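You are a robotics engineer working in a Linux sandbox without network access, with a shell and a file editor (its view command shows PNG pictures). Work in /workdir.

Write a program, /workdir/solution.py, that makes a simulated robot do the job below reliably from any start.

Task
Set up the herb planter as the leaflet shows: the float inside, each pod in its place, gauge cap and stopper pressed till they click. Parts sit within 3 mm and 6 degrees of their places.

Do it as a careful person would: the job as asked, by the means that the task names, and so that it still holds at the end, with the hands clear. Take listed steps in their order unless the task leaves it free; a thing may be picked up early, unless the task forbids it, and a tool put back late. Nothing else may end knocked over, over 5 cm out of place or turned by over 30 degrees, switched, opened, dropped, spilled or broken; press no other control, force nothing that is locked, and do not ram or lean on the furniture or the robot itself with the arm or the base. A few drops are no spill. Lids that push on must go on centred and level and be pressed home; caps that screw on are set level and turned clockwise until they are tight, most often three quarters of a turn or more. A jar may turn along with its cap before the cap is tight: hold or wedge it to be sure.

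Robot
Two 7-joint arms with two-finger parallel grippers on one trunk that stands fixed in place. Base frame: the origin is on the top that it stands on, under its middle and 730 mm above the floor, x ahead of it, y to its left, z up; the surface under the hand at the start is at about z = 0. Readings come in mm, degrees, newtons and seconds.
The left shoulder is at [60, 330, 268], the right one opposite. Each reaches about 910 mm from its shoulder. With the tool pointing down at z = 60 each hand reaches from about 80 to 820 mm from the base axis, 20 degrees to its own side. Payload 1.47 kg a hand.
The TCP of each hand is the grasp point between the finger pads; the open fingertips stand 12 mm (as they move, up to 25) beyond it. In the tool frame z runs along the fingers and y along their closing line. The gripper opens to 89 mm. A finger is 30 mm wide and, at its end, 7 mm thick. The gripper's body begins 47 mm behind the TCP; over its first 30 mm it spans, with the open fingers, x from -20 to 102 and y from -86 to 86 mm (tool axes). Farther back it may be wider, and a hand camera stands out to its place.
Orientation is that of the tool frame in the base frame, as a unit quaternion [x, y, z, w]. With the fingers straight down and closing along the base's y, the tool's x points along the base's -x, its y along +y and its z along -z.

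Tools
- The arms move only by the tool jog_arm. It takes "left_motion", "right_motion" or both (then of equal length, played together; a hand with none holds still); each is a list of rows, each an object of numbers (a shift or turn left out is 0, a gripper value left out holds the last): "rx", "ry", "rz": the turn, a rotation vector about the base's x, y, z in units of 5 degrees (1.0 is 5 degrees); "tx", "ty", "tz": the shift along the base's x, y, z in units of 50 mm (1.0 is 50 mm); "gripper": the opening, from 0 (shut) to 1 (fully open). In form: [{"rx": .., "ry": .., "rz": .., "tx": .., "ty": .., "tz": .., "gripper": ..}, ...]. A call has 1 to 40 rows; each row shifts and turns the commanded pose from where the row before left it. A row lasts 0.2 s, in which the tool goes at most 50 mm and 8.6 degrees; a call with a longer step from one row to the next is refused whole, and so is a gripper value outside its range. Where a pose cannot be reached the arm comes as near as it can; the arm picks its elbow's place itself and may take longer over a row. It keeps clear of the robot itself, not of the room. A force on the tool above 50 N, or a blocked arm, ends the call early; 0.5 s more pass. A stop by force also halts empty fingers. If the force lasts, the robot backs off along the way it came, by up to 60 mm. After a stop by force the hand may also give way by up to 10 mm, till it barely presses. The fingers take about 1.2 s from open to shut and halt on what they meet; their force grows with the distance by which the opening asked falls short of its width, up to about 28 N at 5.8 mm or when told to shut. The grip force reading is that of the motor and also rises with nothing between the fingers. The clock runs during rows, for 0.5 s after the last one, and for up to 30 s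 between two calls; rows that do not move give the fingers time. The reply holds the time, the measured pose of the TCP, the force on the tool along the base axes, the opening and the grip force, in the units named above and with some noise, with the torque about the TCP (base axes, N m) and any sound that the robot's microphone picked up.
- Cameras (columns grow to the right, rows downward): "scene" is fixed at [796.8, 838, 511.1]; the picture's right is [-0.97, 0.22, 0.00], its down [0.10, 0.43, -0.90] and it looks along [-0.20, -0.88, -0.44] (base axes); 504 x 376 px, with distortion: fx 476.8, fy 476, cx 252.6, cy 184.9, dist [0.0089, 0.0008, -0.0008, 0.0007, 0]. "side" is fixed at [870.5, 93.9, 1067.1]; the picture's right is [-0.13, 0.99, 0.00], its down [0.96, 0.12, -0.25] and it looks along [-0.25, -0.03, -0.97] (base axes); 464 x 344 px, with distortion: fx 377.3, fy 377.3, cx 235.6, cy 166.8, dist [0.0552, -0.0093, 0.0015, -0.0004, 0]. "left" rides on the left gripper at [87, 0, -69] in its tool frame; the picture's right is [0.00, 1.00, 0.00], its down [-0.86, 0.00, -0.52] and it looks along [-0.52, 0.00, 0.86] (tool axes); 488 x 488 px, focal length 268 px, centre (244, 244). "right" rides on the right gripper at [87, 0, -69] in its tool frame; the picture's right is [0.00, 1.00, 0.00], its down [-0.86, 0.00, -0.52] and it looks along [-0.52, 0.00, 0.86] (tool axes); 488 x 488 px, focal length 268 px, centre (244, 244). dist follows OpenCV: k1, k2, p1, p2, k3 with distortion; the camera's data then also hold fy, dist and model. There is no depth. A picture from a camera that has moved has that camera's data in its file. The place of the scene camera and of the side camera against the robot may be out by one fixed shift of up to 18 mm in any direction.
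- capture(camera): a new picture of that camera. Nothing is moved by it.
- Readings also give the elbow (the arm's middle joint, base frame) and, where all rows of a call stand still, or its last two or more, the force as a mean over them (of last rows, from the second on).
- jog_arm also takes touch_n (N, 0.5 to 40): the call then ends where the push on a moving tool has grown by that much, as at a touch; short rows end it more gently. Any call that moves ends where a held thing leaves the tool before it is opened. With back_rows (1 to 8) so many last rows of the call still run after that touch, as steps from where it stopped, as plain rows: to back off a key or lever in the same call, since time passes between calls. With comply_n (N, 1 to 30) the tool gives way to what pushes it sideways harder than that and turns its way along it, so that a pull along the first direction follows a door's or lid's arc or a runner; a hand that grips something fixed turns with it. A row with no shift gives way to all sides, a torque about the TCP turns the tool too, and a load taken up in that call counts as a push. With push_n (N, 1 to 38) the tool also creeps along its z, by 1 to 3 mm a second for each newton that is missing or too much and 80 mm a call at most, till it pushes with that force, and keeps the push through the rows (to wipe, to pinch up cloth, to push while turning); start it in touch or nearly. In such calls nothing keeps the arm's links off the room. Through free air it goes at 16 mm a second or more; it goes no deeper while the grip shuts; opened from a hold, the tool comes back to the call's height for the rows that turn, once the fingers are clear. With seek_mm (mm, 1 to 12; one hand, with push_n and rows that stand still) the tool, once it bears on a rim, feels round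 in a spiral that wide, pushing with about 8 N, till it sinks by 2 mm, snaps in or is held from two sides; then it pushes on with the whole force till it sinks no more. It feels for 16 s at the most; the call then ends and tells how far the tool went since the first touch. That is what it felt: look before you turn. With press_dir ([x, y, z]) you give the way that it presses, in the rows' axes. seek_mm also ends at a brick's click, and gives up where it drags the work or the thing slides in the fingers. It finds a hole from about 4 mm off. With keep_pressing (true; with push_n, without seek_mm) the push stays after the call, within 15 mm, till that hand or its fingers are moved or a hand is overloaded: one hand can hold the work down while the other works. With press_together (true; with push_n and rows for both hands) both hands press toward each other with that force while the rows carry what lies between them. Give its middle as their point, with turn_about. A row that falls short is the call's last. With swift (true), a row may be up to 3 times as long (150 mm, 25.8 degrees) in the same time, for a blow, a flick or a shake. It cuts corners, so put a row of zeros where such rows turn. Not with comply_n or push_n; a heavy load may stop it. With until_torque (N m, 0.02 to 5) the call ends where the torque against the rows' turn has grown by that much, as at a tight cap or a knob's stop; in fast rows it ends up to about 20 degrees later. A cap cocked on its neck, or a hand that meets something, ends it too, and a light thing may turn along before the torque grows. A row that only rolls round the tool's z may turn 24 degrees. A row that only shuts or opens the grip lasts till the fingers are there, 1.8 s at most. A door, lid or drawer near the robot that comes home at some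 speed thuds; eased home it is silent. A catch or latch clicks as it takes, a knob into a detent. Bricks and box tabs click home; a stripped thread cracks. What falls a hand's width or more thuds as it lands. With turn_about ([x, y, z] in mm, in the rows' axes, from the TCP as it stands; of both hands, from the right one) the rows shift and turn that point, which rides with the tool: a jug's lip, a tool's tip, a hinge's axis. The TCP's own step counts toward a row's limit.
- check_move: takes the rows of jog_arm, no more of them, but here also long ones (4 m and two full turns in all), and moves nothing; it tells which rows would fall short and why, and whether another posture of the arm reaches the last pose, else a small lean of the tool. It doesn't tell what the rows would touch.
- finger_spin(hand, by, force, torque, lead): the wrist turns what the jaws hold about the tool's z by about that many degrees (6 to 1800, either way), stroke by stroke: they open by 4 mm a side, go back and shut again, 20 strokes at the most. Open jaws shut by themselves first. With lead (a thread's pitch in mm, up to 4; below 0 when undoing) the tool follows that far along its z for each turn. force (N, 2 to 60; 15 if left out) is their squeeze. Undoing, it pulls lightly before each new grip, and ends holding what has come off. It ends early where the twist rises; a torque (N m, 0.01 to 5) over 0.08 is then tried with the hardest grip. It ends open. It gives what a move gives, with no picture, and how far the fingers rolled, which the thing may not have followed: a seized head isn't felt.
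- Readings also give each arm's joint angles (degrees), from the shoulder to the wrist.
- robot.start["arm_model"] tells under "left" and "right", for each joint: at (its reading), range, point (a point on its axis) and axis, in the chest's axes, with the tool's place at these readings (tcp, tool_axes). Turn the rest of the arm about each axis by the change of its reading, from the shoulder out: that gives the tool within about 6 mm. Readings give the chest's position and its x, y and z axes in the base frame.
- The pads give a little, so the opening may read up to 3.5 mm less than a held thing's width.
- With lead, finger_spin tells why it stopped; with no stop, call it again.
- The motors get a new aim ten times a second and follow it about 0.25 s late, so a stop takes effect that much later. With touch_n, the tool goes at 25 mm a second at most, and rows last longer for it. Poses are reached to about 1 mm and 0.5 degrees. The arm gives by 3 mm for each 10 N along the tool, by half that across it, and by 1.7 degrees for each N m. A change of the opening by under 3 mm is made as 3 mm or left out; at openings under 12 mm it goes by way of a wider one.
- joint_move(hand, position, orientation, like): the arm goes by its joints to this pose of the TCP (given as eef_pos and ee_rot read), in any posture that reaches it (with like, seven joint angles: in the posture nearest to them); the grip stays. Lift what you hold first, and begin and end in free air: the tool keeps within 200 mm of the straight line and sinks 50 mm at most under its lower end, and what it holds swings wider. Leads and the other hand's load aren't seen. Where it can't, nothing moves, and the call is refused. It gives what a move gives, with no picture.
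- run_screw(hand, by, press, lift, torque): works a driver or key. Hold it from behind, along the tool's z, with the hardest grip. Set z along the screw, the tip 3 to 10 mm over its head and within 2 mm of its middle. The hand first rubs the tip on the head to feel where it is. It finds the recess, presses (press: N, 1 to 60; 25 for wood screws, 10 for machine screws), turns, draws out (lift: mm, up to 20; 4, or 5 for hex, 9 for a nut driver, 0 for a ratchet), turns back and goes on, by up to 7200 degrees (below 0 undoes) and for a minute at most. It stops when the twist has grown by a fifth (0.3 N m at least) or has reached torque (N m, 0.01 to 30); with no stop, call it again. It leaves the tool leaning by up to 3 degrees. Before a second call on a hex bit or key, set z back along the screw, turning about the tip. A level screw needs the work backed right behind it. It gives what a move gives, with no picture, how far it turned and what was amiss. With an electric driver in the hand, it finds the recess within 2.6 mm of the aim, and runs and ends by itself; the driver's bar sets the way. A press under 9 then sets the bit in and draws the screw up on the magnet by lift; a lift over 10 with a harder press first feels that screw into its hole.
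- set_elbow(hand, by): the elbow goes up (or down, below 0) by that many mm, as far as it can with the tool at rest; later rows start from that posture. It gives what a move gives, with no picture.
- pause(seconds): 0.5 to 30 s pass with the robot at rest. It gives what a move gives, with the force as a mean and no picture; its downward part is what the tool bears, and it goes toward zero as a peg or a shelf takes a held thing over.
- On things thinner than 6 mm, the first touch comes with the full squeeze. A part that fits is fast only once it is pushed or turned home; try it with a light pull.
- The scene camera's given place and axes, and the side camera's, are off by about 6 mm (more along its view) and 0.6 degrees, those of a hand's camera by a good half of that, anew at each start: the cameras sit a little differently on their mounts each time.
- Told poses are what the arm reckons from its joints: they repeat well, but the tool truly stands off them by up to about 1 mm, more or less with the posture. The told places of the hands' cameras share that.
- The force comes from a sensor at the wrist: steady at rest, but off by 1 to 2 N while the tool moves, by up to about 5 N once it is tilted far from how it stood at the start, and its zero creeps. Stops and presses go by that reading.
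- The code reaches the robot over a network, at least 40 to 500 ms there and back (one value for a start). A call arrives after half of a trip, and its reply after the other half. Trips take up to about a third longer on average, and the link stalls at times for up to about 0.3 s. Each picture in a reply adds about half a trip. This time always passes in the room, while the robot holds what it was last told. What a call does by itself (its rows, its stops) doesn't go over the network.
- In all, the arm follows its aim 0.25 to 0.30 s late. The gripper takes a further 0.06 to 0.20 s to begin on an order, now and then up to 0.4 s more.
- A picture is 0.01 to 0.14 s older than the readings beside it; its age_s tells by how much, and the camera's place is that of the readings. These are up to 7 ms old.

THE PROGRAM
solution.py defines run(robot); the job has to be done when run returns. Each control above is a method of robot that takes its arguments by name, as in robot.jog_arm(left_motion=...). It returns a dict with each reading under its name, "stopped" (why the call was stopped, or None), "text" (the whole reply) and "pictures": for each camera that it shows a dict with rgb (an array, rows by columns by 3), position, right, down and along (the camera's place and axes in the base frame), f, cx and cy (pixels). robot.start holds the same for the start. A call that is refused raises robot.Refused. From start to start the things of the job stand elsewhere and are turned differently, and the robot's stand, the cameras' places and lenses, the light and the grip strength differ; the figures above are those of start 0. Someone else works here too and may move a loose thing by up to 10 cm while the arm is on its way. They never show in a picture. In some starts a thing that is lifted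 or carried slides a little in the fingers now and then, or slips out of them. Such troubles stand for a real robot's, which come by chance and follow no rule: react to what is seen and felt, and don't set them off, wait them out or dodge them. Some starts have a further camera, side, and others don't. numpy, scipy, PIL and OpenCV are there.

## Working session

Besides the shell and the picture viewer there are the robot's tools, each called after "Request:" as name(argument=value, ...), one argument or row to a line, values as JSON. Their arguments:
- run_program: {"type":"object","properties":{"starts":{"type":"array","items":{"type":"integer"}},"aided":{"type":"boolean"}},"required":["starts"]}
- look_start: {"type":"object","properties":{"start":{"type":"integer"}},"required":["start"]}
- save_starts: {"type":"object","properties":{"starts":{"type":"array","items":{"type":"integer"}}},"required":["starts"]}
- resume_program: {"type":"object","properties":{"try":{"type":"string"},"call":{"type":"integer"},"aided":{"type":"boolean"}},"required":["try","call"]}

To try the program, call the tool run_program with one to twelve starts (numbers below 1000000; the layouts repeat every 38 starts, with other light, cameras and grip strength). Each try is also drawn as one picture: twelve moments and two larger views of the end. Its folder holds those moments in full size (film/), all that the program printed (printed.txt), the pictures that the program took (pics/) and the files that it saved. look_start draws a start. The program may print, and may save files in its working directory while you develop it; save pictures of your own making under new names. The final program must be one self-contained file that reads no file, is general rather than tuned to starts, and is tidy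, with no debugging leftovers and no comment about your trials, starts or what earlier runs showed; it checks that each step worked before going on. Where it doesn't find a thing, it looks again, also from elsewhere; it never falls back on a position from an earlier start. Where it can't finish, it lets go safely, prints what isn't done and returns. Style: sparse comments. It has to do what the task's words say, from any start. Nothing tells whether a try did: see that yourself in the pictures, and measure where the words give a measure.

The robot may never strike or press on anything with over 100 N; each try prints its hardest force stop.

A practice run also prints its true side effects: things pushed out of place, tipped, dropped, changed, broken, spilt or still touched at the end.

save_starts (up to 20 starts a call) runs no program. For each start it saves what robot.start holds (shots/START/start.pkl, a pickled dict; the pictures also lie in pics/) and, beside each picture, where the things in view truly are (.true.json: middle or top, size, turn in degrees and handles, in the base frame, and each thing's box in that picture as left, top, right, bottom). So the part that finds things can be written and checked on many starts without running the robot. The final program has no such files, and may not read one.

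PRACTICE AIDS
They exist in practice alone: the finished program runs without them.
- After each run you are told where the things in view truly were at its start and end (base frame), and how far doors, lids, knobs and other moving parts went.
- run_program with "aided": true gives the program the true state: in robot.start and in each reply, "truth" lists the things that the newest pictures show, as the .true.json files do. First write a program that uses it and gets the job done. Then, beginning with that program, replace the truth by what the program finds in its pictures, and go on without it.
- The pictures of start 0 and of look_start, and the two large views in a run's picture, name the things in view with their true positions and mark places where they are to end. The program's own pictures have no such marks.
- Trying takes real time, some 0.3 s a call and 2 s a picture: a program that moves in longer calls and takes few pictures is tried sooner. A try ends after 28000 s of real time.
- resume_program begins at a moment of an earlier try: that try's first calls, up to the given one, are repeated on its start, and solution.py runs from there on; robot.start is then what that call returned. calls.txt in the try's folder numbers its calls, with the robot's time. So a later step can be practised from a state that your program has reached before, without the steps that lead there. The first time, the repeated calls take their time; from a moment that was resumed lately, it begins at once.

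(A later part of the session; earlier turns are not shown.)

View /workdir/tmp/a.png

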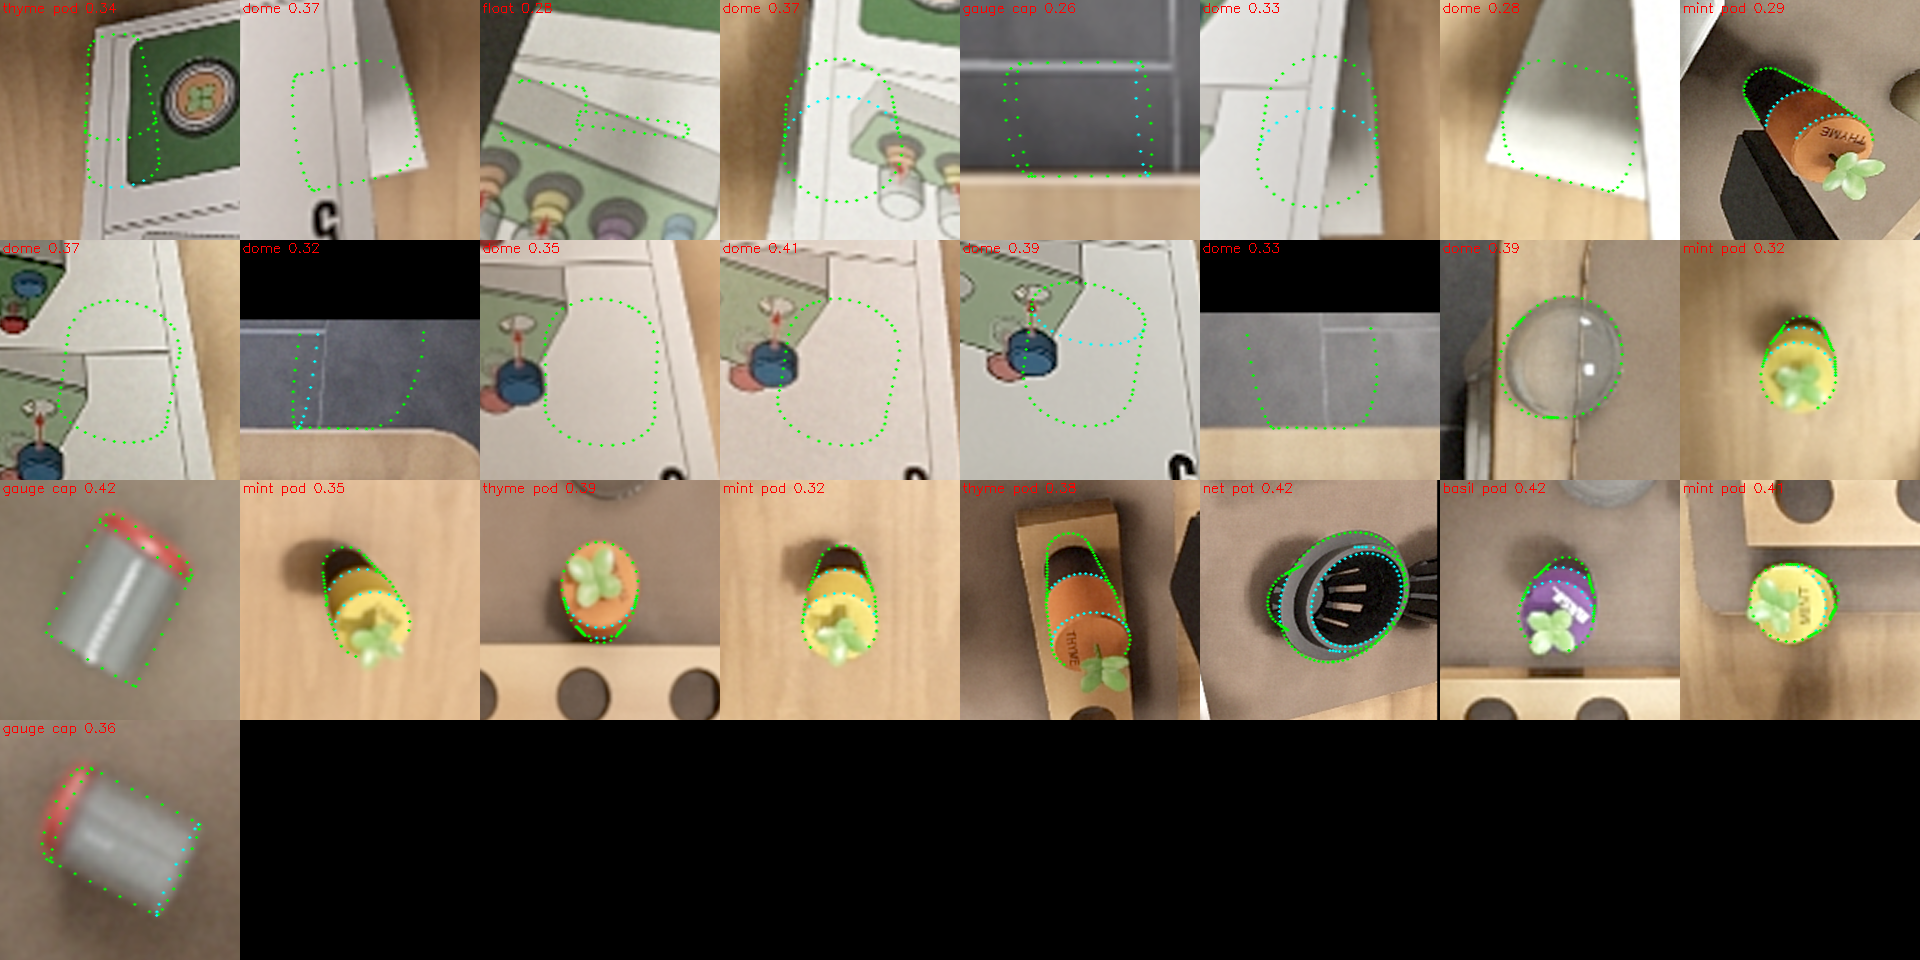

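```bash
cd /workdir && ls -la . src dev tmp | head -120
```

```text
.:
total 80
drwxr-xr-x  9 agent agent  4096 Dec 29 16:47 .
drwxr-xr-x 22 root  root   4096 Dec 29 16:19 ..
drwxr-xr-x  2 agent agent  4096 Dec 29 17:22 dev
drwxr-xr-x  2 agent agent  4096 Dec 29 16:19 pics
drwxr-xr-x 20 agent agent  4096 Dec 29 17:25 runs
drwxr-xr-x 40 agent agent  4096 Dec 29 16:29 shots
-rw-r--r--  1 agent agent 37720 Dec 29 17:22 solution.py
drwxr-xr-x  2 agent agent  4096 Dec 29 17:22 src
drwxr-xr-x  3 agent agent  4096 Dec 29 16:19 start0
drwxr-xr-x  2 agent agent  4096 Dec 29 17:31 tmp

dev:
total 72
drwxr-xr-x 2 agent agent 4096 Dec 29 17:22 .
drwxr-xr-x 9 agent agent 4096 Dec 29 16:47 ..
-rw-r--r-- 1 agent agent 2125 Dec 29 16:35 ba.py
-rw-r--r-- 1 agent agent 1614 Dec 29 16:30 base.py
-rw-r--r-- 1 agent agent 1160 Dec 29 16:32 e1.py
-rw-r--r-- 1 agent agent 1962 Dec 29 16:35 e2.py
-rw-r--r-- 1 agent agent 1682 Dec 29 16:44 e3.py
-rw-r--r-- 1 agent agent 1389 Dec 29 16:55 e4.py
-rw-r--r-- 1 agent agent 4055 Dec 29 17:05 e5.py
-rw-r--r-- 1 agent agent 1216 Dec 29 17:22 e6.py
-rw-r--r-- 1 agent agent 1329 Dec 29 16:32 kin.py
-rw-r--r-- 1 agent agent  781 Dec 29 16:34 mont.py
-rw-r--r-- 1 agent agent 2333 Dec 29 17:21 off.py
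-rw-r--r-- 1 agent agent  936 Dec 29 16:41 rect.py
-rw-r--r-- 1 agent agent  423 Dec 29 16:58 show.py
-rw-r--r-- 1 agent agent 3714 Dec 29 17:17 tune.py
-rw-r--r-- 1 agent agent 1389 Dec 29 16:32 util.py
-rw-r--r-- 1 agent agent 2838 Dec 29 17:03 x.py

src:
total 60
drwxr-xr-x 2 agent agent  4096 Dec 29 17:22 .
drwxr-xr-x 9 agent agent  4096 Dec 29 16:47 ..
-rw-r--r-- 1 agent agent 13301 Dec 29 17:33 a_shapes.py
-rw-r--r-- 1 agent agent 13550 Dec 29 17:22 b_vision.py
-rw-r--r-- 1 agent agent  6914 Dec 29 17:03 c_arms.py
-rw-r--r-- 1 agent agent  8544 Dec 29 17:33 d_scene.py

tmp:
total 22248
drwxr-xr-x 2 agent agent    4096 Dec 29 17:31 .
drwxr-xr-x 9 agent agent    4096 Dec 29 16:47 ..
-rw-r--r-- 1 agent agent   97431 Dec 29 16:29 T.pkl
-rw-r--r-- 1 agent agent 1704852 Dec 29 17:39 a.png
-rw-r--r-- 1 agent agent 3079547 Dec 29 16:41 b.png
-rw-r--r-- 1 agent agent    1698 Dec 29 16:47 col.py
-rw-r--r-- 1 agent agent     945 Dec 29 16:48 col2.py
-rw-r--r-- 1 agent agent    2364 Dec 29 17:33 d1.py
-rw-r--r-- 1 agent agent     777 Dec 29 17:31 j1.py
-rw-r--r-- 1 agent agent     792 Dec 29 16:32 k.py
-rw-r--r-- 1 agent agent     649 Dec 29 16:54 k2.py
-rw-r--r-- 1 agent agent     797 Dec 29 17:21 l1.py
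-rw-r--r-- 1 agent agent    1000 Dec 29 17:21 l2.py
-rw-r--r-- 1 agent agent 1853308 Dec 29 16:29 left.png
-rw-r--r-- 1 agent agent 5472438 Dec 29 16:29 m1.png
-rw-r--r-- 1 agent agent 4263286 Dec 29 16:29 m2.png
-rw-r--r-- 1 agent agent  187533 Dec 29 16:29 map.png
-rw-r--r-- 1 agent agent    1845 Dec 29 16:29 map.py
-rw-r--r-- 1 agent agent    1817 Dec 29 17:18 mounts.pkl
-rw-r--r-- 1 agent agent 2321444 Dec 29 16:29 right.png
-rw-r--r-- 1 agent agent 2022334 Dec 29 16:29 scene.png
-rw-r--r-- 1 agent agent 1697798 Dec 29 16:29 side.png
-rw-r--r-- 1 agent agent     905 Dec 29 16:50 t1.py
-rw-r--r-- 1 agent agent     823 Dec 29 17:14 t2.py
-rw-r--r-- 1 agent agent    1731 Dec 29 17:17 t3.py
-rw-r--r-- 1 agent agent     714 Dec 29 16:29 tab.py
```

```bash
cd /workdir && cat src/a_shapes.py
```

```text
"""Sets up the herb planter: float, deck, gauge cap, stopper, net pots, pods and domes.

The hand cameras find every part by fitting its outline. Lengths are in mm, angles in degrees.
"""
import itertools

import cv2
import numpy as np
from scipy.spatial.transform import Rotation

EX, EY, EZ = np.eye(3)
ALL = np.eye(3)


# ---------------------------------------------------------------- geometry

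def unit(v):
    return v / np.maximum(np.linalg.norm(v, axis=-1, keepdims=True), 1e-9)


def turn(rotvec):
    return Rotation.from_rotvec(rotvec, degrees=True).as_matrix()


def turn_of(R):
    return Rotation.from_matrix(R).as_rotvec(degrees=True)


def angle(a, b):
    return np.degrees(np.arccos(np.clip(np.dot(unit(a), unit(b)), -1, 1)))


def swing(a, b):
    """The shortest turn that takes direction a to direction b."""
    axis = np.cross(a, b)
    if np.linalg.norm(axis) < 1e-6:
        axis = np.cross(a, EX if abs(a[0]) < 0.9 else EY)
    return turn(unit(axis) * angle(a, b))


def ramp(x, zero, one):
    return np.clip((x - zero) / (one - zero), 0, 1)


def grid(*axes):
    return np.stack(np.meshgrid(*axes, indexing='ij'), -1).astype(float)


class Pose:
    def __init__(self, p=(0, 0, 0), R=ALL):
        self.p, self.R = np.array(p, float), np.array(R, float)

    def __matmul__(self, other):
        return Pose(self.apply(other.p), self.R @ other.R)

    @property
    def inverse(self):
        return Pose(-self.p @ self.R, self.R.T)

    @property
    def axis(self):
        return self.R[:, 2]

    def apply(self, X):
        return np.asarray(X, float) @ self.R.T + self.p

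    def local(self, X):
        return (np.asarray(X, float) - self.p) @ self.R

    def shifted(self, d):
        return Pose(self.p + d, self.R)

    def turned(self, R, about):
        return Pose(R @ (self.p - about) + about, R @ self.R)


def flat(x, y, z, yaw=0):
    return Pose((x, y, z), turn(EZ * yaw))


def ray_span(origin, rays, low, high):
    """Where rays enter and leave a box, in multiples of their length."""
    inverse = 1 / np.where(abs(rays) < 1e-9, 1e-9, rays)
    a, b = (low - origin) * inverse, (high - origin) * inverse
    return np.minimum(a, b).max(-1), np.maximum(a, b).min(-1)


class Sweep:
    """A profile of (radius, height, colour of the face that ends there), led round a point or a rectangle."""

    def __init__(self, *profile, at=(0, 0), half=(0, 0), solid=True):
        self.corners = np.array([c[:2] for c in profile], float)
        self.colours = [c[2] if len(c) > 2 else None for c in profile[1:]]
        self.along = unit(np.diff(self.corners, axis=0))
        self.normals = self.along[:, ::-1] * [1, -1]
        self.at, self.half, self.solid = np.array(at, float), np.array(half, float), solid
        reach = self.half + self.corners[:, 0].max()
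        self.low = np.r_[self.at - reach, self.corners[:, 1].min()]
        self.high = np.r_[self.at + reach, self.corners[:, 1].max()]
        if solid:
            section = self.corners.copy()
            section[section[:, 0] == 0, 0] = -200
            self.start = np.array([-self.half.min(), self.low[2] - 10])
            self.end = self.corners.max(0) + 10
            cells = grid(*[np.arange(a, b + 1) for a, b in zip(self.start, self.end)])
            self.table = -np.array([[cv2.pointPolygonTest(section.astype('f4'), tuple(c), True) for c in row]
                                    for row in cells], 'f4')

    def distance(self, X):
        d = abs(X[..., :2] - self.at) - self.half
        radius = np.linalg.norm(np.maximum(d, 0), axis=-1) + np.minimum(d.max(-1), 0)
        place = np.stack([radius, X[..., 2]], -1)
        inside = np.clip(place, self.start, self.end - 1)
        return sample(self.table, (inside - self.start)[..., ::-1]) + np.linalg.norm(place - inside, axis=-1)

    def loop(self, radius, step):
        """Points of the path that the profile is led round, and the outward direction at each."""
        n = 4 * int(np.clip(radius * 1.6 / step, 2, 24))
        a = (np.arange(n) + 0.5) * 2 * np.pi / n
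        out = np.c_[np.cos(a), np.sin(a)]
        base, outs = [np.sign(out) * self.half], [out]
        for k, sign in itertools.product((0, 1), (1, -1)):
            run = np.arange(step - self.half[1 - k], self.half[1 - k], 2 * step)
            outs.append(np.tile(np.eye(2)[k] * sign, (len(run), 1)))
            base.append(outs[-1] * self.half + np.outer(run, np.eye(2)[1 - k]))
        return np.pad(np.vstack(base) + self.at, ((0, 0), (0, 1))), np.pad(np.vstack(outs), ((0, 0), (0, 1)))

    def surface(self, step):
        points = [grid(*[np.arange(-h, h + 1, 2 * step) for h in self.half], [self.corners[-1, 1]]).reshape(-1, 3)
                  [:None if self.half.any() else 0] + np.r_[self.at, 0]]
        for a, b in zip(self.corners, self.corners[1:]):
            for r, z in np.linspace(a, b, int(np.linalg.norm(b - a) / step) + 1, endpoint=False):
                base, out = self.loop(r, step / 2 if self.half.any() else step)
                points.append(base + out * r + EZ * z)
        return np.vstack(points)

    def edges(self, eye, step):
        """Yields (points, tangents, outward directions, inner colour, outer colour) as seen from eye."""
        for k in range(1, len(self.corners) - 1):
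            (r, z), before, after = self.corners[k], self.colours[k - 1], self.colours[k]
            base, out = self.loop(r, step)
            X, T = base + out * r + EZ * z, np.cross(EZ, out)
            na, nb, across = (out * v[0] + EZ * v[1] for v in (self.normals[k - 1], self.normals[k],
                                                              self.along[k - 1] + self.along[k]))
            a, b = ((n * (eye - X)).sum(1) > 0 for n in (na, nb))
            if self.along[k] @ self.normals[k - 1] < 0:
                for seen, colour in ((a & ~b, before), (b & ~a, after)):
                    yield X[seen], T[seen], (na + nb)[seen], colour, None
            if before != after or self.along[k] @ self.along[k - 1] < 0.1:
                yield X[a & b], T[a & b], across[a & b], before, after
        if self.half.any():
            return
        offset = eye - np.r_[self.at, 0]
        for k, ((r, z), (nr, nz)) in enumerate(zip(self.corners, self.normals)):
            cosine = (nr * r + nz * (z - offset[2])) / (nr * np.hypot(*offset[:2]) + 1e-9)
            if nr < 0.05 or abs(cosine) >= 1:
                continue
            n = max(1, int(np.linalg.norm(self.corners[k + 1] - (r, z)) / step))
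            rz = (r, z) + np.outer((np.arange(n) + 0.5) / n, self.corners[k + 1] - (r, z))
            for a in np.arctan2(offset[1], offset[0]) + np.array([1, -1]) * np.arccos(cosine):
                out = np.array([np.cos(a), np.sin(a), 0])
                T, O = (np.tile(out * v[0] + EZ * v[1], (n, 1)) for v in (self.along[k], (nr, nz)))
                yield np.r_[self.at, 0] + rz[:, :1] * out + rz[:, 1:] * EZ, T, O, self.colours[k], None


def sample(image, uv, how=cv2.INTER_LINEAR):
    """The image's values at (column, row) places of any array shape."""
    places = uv.reshape(-1, 2).astype('f4')
    n = len(places)
    places = np.concatenate([places, np.zeros((256 - n % 256, 2), 'f4')]).reshape(-1, 256, 2)
    values = cv2.remap(image, places, None, how, borderMode=cv2.BORDER_REPLICATE)
    return values.reshape(-1, *image.shape[2:])[:n].reshape(uv.shape[:-1] + image.shape[2:])


class Shape:
    def __init__(self, name, *sweeps):
        self.name, self.sweeps = name, sweeps
        self.solids, self.holes = [s for s in sweeps if s.solid], [s for s in sweeps if not s.solid]
        self.low = np.min([s.low for s in self.solids], 0)
        self.high = np.max([s.high for s in self.solids], 0)
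        self.middle = (self.low + self.high) / 2
        self.size = np.linalg.norm(self.high - self.middle)
        self.clear = any('glass' in s.colours for s in sweeps)
        self.cloud = np.vstack([s.surface(6) for s in self.solids])

    def distance(self, X):
        within = [s.corners[:, 0].min() - np.linalg.norm(X[..., :2] - s.at, axis=-1) for s in self.holes]
        return np.max([np.min([s.distance(X) for s in self.solids], 0)] + within, 0)

    def blocks(self, origin, rays, near, far):
        """Which rays pass through the shape between these multiples of their length."""
        enter, leave = ray_span(origin, rays, self.low, self.high)
        enter, leave = np.maximum(enter, near), np.minimum(leave, far)
        hit = enter < leave
        if hit.any():
            t = enter[hit, None] + (leave - enter)[hit, None] * np.linspace(0.02, 0.98, 28)
            hit[hit] = self.distance(origin + rays[hit, None] * t[..., None]).min(1) < -0.35
        return hit


class Part(Shape):
    """A small round part.

    mark: the colour, height and radius of the patch that it is found by.
    tilts: the angles at which it can rest.
    hold: for setting it in, the fingertips' height on it, its width there and the hand's greatest lean.
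    pinch: for turning it over, the height at which it is taken and its width there.
    """

    def __init__(self, name, *sweeps, mark, tilts, hold, pinch):
        super().__init__(name, *sweeps)
        self.mark, self.tilts, self.hold, self.pinch = mark, tilts, hold, pinch


class Thing:
    def __init__(self, shape, pose, quality=0.0):
        self.shape, self.pose, self.quality = shape, pose, quality

    @property
    def middle(self):
        return self.pose.apply(self.shape.middle)

    @property
    def tilt(self):
        return angle(self.pose.axis, EZ)

    @property
    def cloud(self):
        return self.pose.apply(self.shape.cloud)

    def at(self, pose):
        return Thing(self.shape, pose)

    def distance(self, X):
        return self.shape.distance(self.pose.local(X))


# ---------------------------------------------------------------- the kit

GAUGE_AT, FILLER_AT, WELLS_AT, RACK_AT = (-108, 22), (-108, -20), ((-52, 0), (18, 0), (88, 0)), (295, 105)
MAT_TOP, RACK_TOP, TANK_FLOOR, TANK_TOP, DECK_LIP, DECK_TOP = 8, 24, 5, 60, 8, 12


def hole(at, radius, top=DECK_TOP, colour='green'):
    return Sweep((radius + 3, top), (radius, top, colour), (radius, top - 0.3, colour), (radius + 3, top - 0.3),
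                 at=at, solid=False)


def pod(name, colour):
    return Part(name, Sweep((0, 0), (10.5, 0, 'black'), (11.8, 2, 'black'), (16, 39.7, 'black'), (16.4, 39.8, 'black'),
                            (16.5, 63.3, colour), (0, 63.3, colour)),
                Sweep((0, 63), (1.5, 63), (1.5, 72), (12, 74), (12, 78), (0, 78)),
                mark=(colour, 52, 15), tilts=(0, 84), hold=(54, 33, 12), pinch=(51, 33))


MAT = Shape('mat', Sweep((0, 0), (15, 0), (15, MAT_TOP, 'mat'), (0, MAT_TOP, 'mat'), half=(405, 150)))
RACK = Shape('rack', Sweep((0, 0), (1, 0), (1, RACK_TOP, 'wood'), (0, RACK_TOP, 'wood'), at=RACK_AT, half=(89, 24)),
             *[hole(np.add(RACK_AT, (u, 0)), 14, RACK_TOP, 'wood') for u in (-60, 0, 60)])
LEAFLET = Shape('leaflet', Sweep((0, -4), (1, -4), (1, 0), (0, 0, 'white'), at=(0, 148), half=(209, 147)))
TANK = Shape('tank', Sweep((0, 0), (6, 0), (7.9, 3.3), (7.9, TANK_TOP, 'white'), (4.2, TANK_TOP, 'white'),
                           (4.2, TANK_FLOOR), (0, TANK_FLOOR), half=(127, 42)))
RING = Shape('ring', Sweep((16.3, 5), (16.3, 15), (13.5, 14, 'white'), (13.5, 5, 'white'), at=GAUGE_AT))
DECK = Shape('deck', Sweep((0, 8), (1, 8), (1, 0), (3.2, 0), (3.2, 8), (8.15, 11.6), (8.2, DECK_TOP, 'green'),
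                           (0, DECK_TOP, 'green'), half=(127, 42)),
             Sweep((9, DECK_TOP), (9, 19.5), (5.4, 20, 'green'), (5.4, DECK_TOP, 'black'), at=GAUGE_AT),
             hole(FILLER_AT, 11.5), *[hole(at, 21.4) for at in WELLS_AT])
FLOAT = Part('float', Sweep((0, 0), (10.5, 0, 'cream'), (11.9, 1.6, 'cream'), (12, 28.3, 'cream'), (10, 30.3, 'cream'),
                            (2.7, 30.4, 'cream'), (2.85, 77, 'red'), (1.9, 79.4, 'red'), (0, 80, 'red')),
             mark=('cream', 16, 12), tilts=(0, 90), hold=(60, 6, 25), pinch=(22, 24))
CAP = Part('gauge cap', Sweep((0, 0), (13.1, 0.3, 'glass'), (13, 30.4, 'glass'), (13, 32, 'red'), (11.3, 33.8, 'red'),
                              (0, 34, 'red')),
           mark=('red', 32, 8), tilts=(0, 90, 180), hold=(14, 26, 25), pinch=(22, 26))
STOPPER = Part('stopper', Sweep((0, 0), (10, 0, 'blue'), (11.3, 1.3, 'blue'), (11.3, 5.5, 'blue'), (14.7, 5.5, 'blue'),
                                (14.7, 19.3, 'blue'), (13.2, 21, 'blue'), (0, 21, 'blue')),
               mark=('blue', 13, 13), tilts=(0, 90, 180), hold=(8.5, 30, 16), pinch=(13, 30))
POT = Part('net pot', Sweep((0, 0), (15.3, 0, 'black'), (21.2, 42, 'black'), (27.1, 44.5, 'black'), (27, 44.9, 'black'),
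                            (21.5, 45.5, 'black'), (20.4, 55, 'black'), (18.2, 55, 'black'), (13.5, 4), (0, 4)),
           mark=('black', 38, 21), tilts=(0, 75, 180), hold=(47, 42, 8), pinch=(44, 54))
DOME = Part('dome', Sweep((23, 0), (25.5, 0, 'glass'), (25.1, 4, 'glass'), (25.4, 36, 'glass'), (22.7, 43, 'glass'),
                          (18, 46.8, 'glass'), (9.4, 50.2, 'glass'), (0, 51, 'glass')),
            mark=('glass', 26, 22), tilts=(0, 90, 180), hold=(14, 50, 25), pinch=(24, 50))
PODS = [pod('basil pod', 'purple'), pod('mint pod', 'yellow'), pod('thyme pod', 'orange')]
```

```bash
cd /workdir && cat src/b_vision.py
```

```text
# ---------------------------------------------------------------- the gripper's shape

def fingertip(width):
    """How far the fingertips stand beyond the TCP at this opening."""
    return float(np.interp(width, (0, 20, 40, 60, 75, 89), (23.7, 24.2, 23.2, 20.3, 16.6, 11.6)))


def gripper_boxes(width):
    """Low and high corners, in the tool frame, of boxes that make up the hand; the fingers come first."""
    tip, w = fingertip(width), width / 2
    link = np.interp(width, (0, 30, 60, 89), (51, 64, 75, 85))
    one_side = [((-15, w, tip - 8), (15, w + 7, tip)), ((-15, w, tip - 40), (15, w + 13, tip - 8)),
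                ((-14, w, tip - 54), (14, w + 19, tip - 38)), ((-9, w, tip - 66), (9, (w + 19 + link) / 2, tip - 50)),
                ((-9, w, -82), (9, link, tip - 60))]
    boxes = []
    for (x0, y0, z0), (x1, y1, z1) in one_side:
        boxes += [((x0, y0, z0), (x1, y1, z1)), ((x0, -y1, z0), (x1, -y0, z1))]
    boxes += [((-27, -50, -85), (27, 50, -47)), ((-36, -50, -150), (36, 50, -85)), ((-58, -18, -121), (-30, 18, -84)),
              ((36, -14, -125), (80, 14, -88)), ((76, -16, -102), (103, 16, -65)), ((-44, -52, -200), (44, 52, -150))]
    return np.array(boxes, float)


# ---------------------------------------------------------------- pictures

HUES = {'green': (-130, 22, 0.22), 'yellow': (-85, 14, 0.45), 'orange': (-46, 12, 0.55), 'red': (-5, 16, 0.45),
        'purple': (52, 25, 0.25), 'blue': (150, 25, 0.18)}
MAT_CHROMA = np.array([0.155, -0.16])


class Camera:
    """A hand camera's deviation from its told place, and its colour cast."""

    def __init__(self):
        self.mount, self.cast = Pose(), np.array([0.025, -0.04])


class Picture:
    def __init__(self, data, camera, tool, width):
        self.camera, self.tool, self.width = camera, tool, width
        axes = np.array([data['right'], data['down'], data['along']]).T
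        self.told = Pose(data['position'], Rotation.from_matrix(axes).as_matrix())
        self.f, self.centre = data['f'], np.array([data['cx'], data['cy']]) - 0.5
        rgb = np.asarray(data['rgb'], 'f4')
        self.size = np.array(rgb.shape[1::-1])
        smooth = cv2.GaussianBlur(rgb, (0, 0), 0.7)
        self.slopes = [cv2.Sobel(smooth, cv2.CV_32F, k, 1 - k, scale=1 / 8) for k in (1, 0)]
        self.level = cv2.GaussianBlur(rgb.mean(2), (0, 0), 4) + 20
        log = np.log(cv2.GaussianBlur(rgb, (0, 0), 1.0) + 4)
        self.chroma, self.light = log[..., ::2] - log[..., 1:2], log.mean(2)
        self.maps = {}

    @property
    def pose(self):
        return self.told @ self.camera.mount

    def project(self, X):
        Y = self.pose.local(X)
        return self.centre + self.f * Y[..., :2] / np.maximum(Y[..., 2:], 1)

    def hand_depth(self):
        """At half the resolution, how far along its view the camera sees its own hand."""
        if self.maps.get('mount') is not self.camera.mount:
            lens = self.tool.inverse @ self.pose
            uv = grid(np.arange(self.size[1] // 2, self.size[1], 2), np.arange(0, self.size[0], 2))[..., ::-1]
            rays = np.dstack([(uv - self.centre) / self.f, np.ones(uv.shape[:2])]) @ lens.R.T
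            depth = np.full(self.size[::-1] // 2, 1e6, 'f4')
            lower = depth[len(depth) - len(rays):]
            for low, high in gripper_boxes(self.width)[:11] + [[-1, -0.3, -1], [1, 0.3, 1]]:
                enter, leave = ray_span(lens.p, rays, low, high)
                lower[:] = np.where((enter < leave) & (leave > 0), np.minimum(lower, enter), lower)
            depth[int(0.88 * len(depth)):] = 0
            self.maps.update(mount=self.camera.mount, hand=depth)
        return self.maps['hand']

    def shows(self, X, others=()):
        """Which points lie in the frame and are hidden neither by the hand nor by the other things."""
        uv, eye = self.project(X), self.pose.p
        seen = ((uv > 4) & (uv < self.size - 5)).all(-1)
        rays = X[seen] - eye
        free = rays @ self.pose.axis < sample(self.hand_depth(), uv[seen] / 2, cv2.INTER_NEAREST)
        for other in others:
            if not other.shape.clear:
                free &= ~other.shape.blocks(other.pose.local(eye), rays @ other.pose.R, 0, 0.99)
        seen[seen] = free
        return seen

    def likeness(self, colour):
        """For each pixel, from 0 to 1, how well it matches this colour."""
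        if colour not in self.maps:
            a, b = (self.chroma - self.camera.cast.astype('f4')).transpose(2, 0, 1)
            hue, strength = np.degrees(np.arctan2(b, a)), np.hypot(a, b)
            brown = (a * MAT_CHROMA[0] + b * MAT_CHROMA[1]) / (MAT_CHROMA @ MAT_CHROMA)
            if colour in HUES:
                middle, spread, least = HUES[colour]
                off = abs((hue - middle + 180) % 360 - 180)
                like = ramp(off, 1.6 * spread, 0.7 * spread) * ramp(strength, 0.7 * least, 1.25 * least)
            elif colour == 'black':
                like = ramp(self.light + 0.5 * np.clip(brown, 0, 1), 5.0, 3.3) * ramp(strength, 0.7, 0.4)
            elif colour == 'white':
                like = ramp(strength, 0.16, 0.07) * ramp(self.light, 4.0, 4.8)
            elif colour == 'glass':
                like = ramp(brown, 1.0, 0.45) * ramp(strength, 0.35, 0.25) * ramp(self.light, 3.3, 3.9)
            elif colour == 'cream':
                like = ramp(np.hypot(a - 0.03, (b + 0.15) / 2), 0.13, 0.05) * ramp(self.light, 3.6, 4.4)
            elif colour == 'mat':
                like = ramp(np.hypot(a - MAT_CHROMA[0], b - MAT_CHROMA[1]), 0.10, 0.05)
            else:
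                like = ramp(abs(hue + 58), 22, 12) * ramp(strength, 0.24, 0.30)
            self.maps[colour] = like.astype('f4')
        return self.maps[colour]


def colour_at(pictures, colour, X, others=()):
    """The mean likeness to a colour at points in space, over the pictures that show them."""
    total, count = np.zeros(X.shape[:-1]), np.zeros(X.shape[:-1])
    for picture in pictures:
        seen = picture.shows(X, others)
        total[seen] += sample(picture.likeness(colour), picture.project(X[seen]))
        count += seen
    return total / np.maximum(count, 1), count


class Outline:
    """The edges of a thing that a picture should show."""

    def __init__(self, thing, picture, others=(), spacing=3.0):
        self.picture, shape, pose = picture, thing.shape, thing.pose
        eye = pose.local(picture.pose.p)
        step = spacing * np.linalg.norm(eye - shape.middle) / picture.f
        runs = [run for sweep in shape.sweeps for run in sweep.edges(eye, step) if run[3]]
        X, T, O = (np.vstack([run[k] for run in runs]) for k in range(3))
        inner, outer = (np.concatenate([[run[k] or ''] * len(run[0]) for run in runs]) for k in (3, 4))
        keep = picture.shows(pose.apply(X), others)
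        self.share = keep.mean()
        rays = X - eye
        keep &= ~shape.blocks(eye, rays, 0, 0.99)
        before_itself = shape.blocks(eye, rays + unit(O) * step / 2, 1.01, 3) & (outer == '') & (inner != 'red')
        self.X, self.inner = pose.apply(X[keep]), inner[keep]
        self.crease = (before_itself | (inner == outer))[keep]
        self.uv = picture.project(self.X)
        tangent, outward = (picture.project(self.X + V[keep] @ pose.R.T * 0.1) - self.uv for V in (T, O))
        self.normal = unit(tangent[:, ::-1] * [1, -1])
        self.normal *= np.where((self.normal * outward).sum(1) < 0, -1, 1)[:, None]
        self.faint = np.where(self.inner == 'glass', 0.018, 0.04)[:, None]

    def evidence(self, uv, how=cv2.INTER_LINEAR):
        """For places (edge point, trial): the contrast across the edge, and how much it looks like this edge."""
        picture, normal = self.picture, self.normal[:, None]
        gx, gy = (sample(slope, uv, how) for slope in picture.slopes)
        across = ((gx * normal[..., :1] + gy * normal[..., 1:]) ** 2).mean(-1)
        aligned = across / ((gx ** 2 + gy ** 2).mean(-1) + 1e-6)
        relative = across / sample(picture.level, uv) ** 2
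        like = np.full(across.shape, 0.35)
        for colour in set(self.inner):
            own = (self.inner == colour) & ~self.crease
            inside, outside = (sample(picture.likeness(colour), uv[own] + normal[own] * s) for s in (-2.2, 2.2))
            like[own] = np.clip(0.1 + 0.3 * inside + 1.8 * (inside - outside), 0.08, 1)
        return np.sqrt(across), relative / (relative + self.faint ** 2) * aligned ** 2 * like

    def peaks(self, reach):
        """Offsets along the normals at which the picture has edges, and the weight of each."""
        steps = np.arange(-reach - 1, reach + 1.1, 0.5)
        contrast, weight = self.evidence(self.uv[:, None] + self.normal[:, None] * steps[:, None], cv2.INTER_CUBIC)
        before, here, after = contrast[:, :-2], contrast[:, 1:-1], contrast[:, 2:]
        strongest = cv2.dilate(contrast, np.ones((1, 13), 'u1'))[:, 1:-1] if len(contrast) else here
        top = (here > before) & (here >= after)
        fine = np.clip(0.25 * (after - before) / np.maximum(2 * here - before - after, 1e-6), -0.3, 0.3)
        return steps[1:-1] + fine, weight[:, 1:-1] * top * np.minimum(1, 1.6 * here / (strongest + 1e-6)) ** 2

    def motion(self, about):
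        """How each edge point moves along its normal, in pixels, with a shift and a turn about a point."""
        camera = self.picture.pose
        Y = camera.local(self.X)
        g = np.c_[self.normal, -(self.normal * Y[:, :2]).sum(1) / Y[:, 2]] * self.picture.f / Y[:, 2:] @ camera.R.T
        return np.c_[g, np.cross(self.X - about, g) * np.pi / 180]


def solve(J, offsets, weights, prior, so_far, spreads):
    """The robust step that brings edge points onto picture edges, and how well each point then matches."""
    step = np.zeros(J.shape[1])
    for spread in spreads:
        miss = offsets - (J @ step)[:, None]
        w = weights * np.exp(-0.5 * (miss / spread) ** 2)
        total = w.sum(1)
        pull = (w * miss).sum(1) / (total + 1e-9)
        trust = total / (total + 0.25) / (4 * spread ** 2)
        step += np.linalg.solve((J.T * trust) @ J + np.diag(prior ** -2.0),
                                J.T @ (trust * pull) - (so_far + step) / prior ** 2)
    miss = offsets - (J @ step)[:, None]
    return step, np.minimum(1, (weights * np.exp(-0.5 * (miss / 1.2) ** 2)).sum(1))


def moved(thing, step, frame):
    return thing.pose.turned(turn(frame @ step[3:]), thing.middle).shifted(frame @ step[:3])


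def fit(thing, pictures, prior, others=(), frame=ALL, reaches=(5, 3, 2)):
    """Refines a pose; prior gives its spread along and about the frame's axes."""
    thing, prior, total = thing.at(thing.pose), np.maximum(prior, 1e-3), np.zeros(6)
    for reach in reaches:
        outlines = [o for o in (Outline(thing, picture, others) for picture in pictures) if len(o.X) > 8]
        if not outlines:
            return thing
        J = np.vstack([o.motion(thing.middle) for o in outlines]) @ np.kron(np.eye(2), frame)
        offsets, weights = (np.vstack(part) for part in zip(*[o.peaks(reach + 1) for o in outlines]))
        step, match = solve(J, offsets, weights, prior, total, np.geomspace(reach * 0.5, reach * 0.33, 5))
        thing.pose, total = moved(thing, step, frame), total + step
    crease = np.concatenate([o.crease for o in outlines])
    thing.quality = match[~crease].sum() / ((~crease).sum() + 8)
    return thing


def slide(thing, pictures, shifts, others=(), creases=False):
    """The thing moved by whichever of the shifts lays its outline best on the pictures."""
    score, count = np.zeros(len(shifts)), 8
    for picture in pictures:
        outline = Outline(thing, picture, others, spacing=5.0)
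        if len(outline.X) > 4:
            used = ~outline.crease | creases
            score += outline.evidence(picture.project(outline.X[:, None] + shifts))[1][used].sum(0)
            count += used.sum()
    return Thing(thing.shape, thing.pose.shifted(shifts[np.argmax(score)]), score.max() / count)


def disc(radius, step, frame=ALL):
    side = np.arange(-(radius // step), radius // step + 1) * step
    shifts = grid(side, side, [0]).reshape(-1, 3)
    return shifts[np.linalg.norm(shifts, axis=1) <= radius + 1e-6] @ frame.T


def calibrate(camera, pictures, things, others):
    """Finds how the camera sits on its mount, together with the places of things that stand flat."""
    prior = np.r_[[4.0] * 3, [0.5] * 3, np.tile([20, 20, 0.3, 0.01, 0.01, 5], len(things))]
    total = np.zeros(len(prior))
    for reach in (7, 4, 3, 2):
        rows, offsets, weights = [], [], []
        for (k, thing), picture in itertools.product(enumerate(things), pictures):
            outline = Outline(thing, picture, [o for o in others if o is not thing])
            if len(outline.X) > 8:
                J = np.zeros((len(outline.X), len(prior)))
                J[:, :6] = -outline.motion(picture.pose.p) @ np.kron(np.eye(2), picture.pose.R)
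                J[:, 6 + 6 * k:12 + 6 * k] = outline.motion(thing.middle)
                for gathered, part in zip((rows, offsets, weights), (J, *outline.peaks(reach + 1))):
                    gathered.append(part)
        step, match = solve(np.vstack(rows), np.vstack(offsets), np.vstack(weights), prior, total,
                            np.geomspace(reach * 0.5, reach * 0.33, 6))
        total += step
        camera.mount = camera.mount @ Pose(step[:3], turn(step[3:6]))
        for k, thing in enumerate(things):
            thing.pose = moved(thing, step[6 + 6 * k:12 + 6 * k], ALL)
    return match.mean()
```

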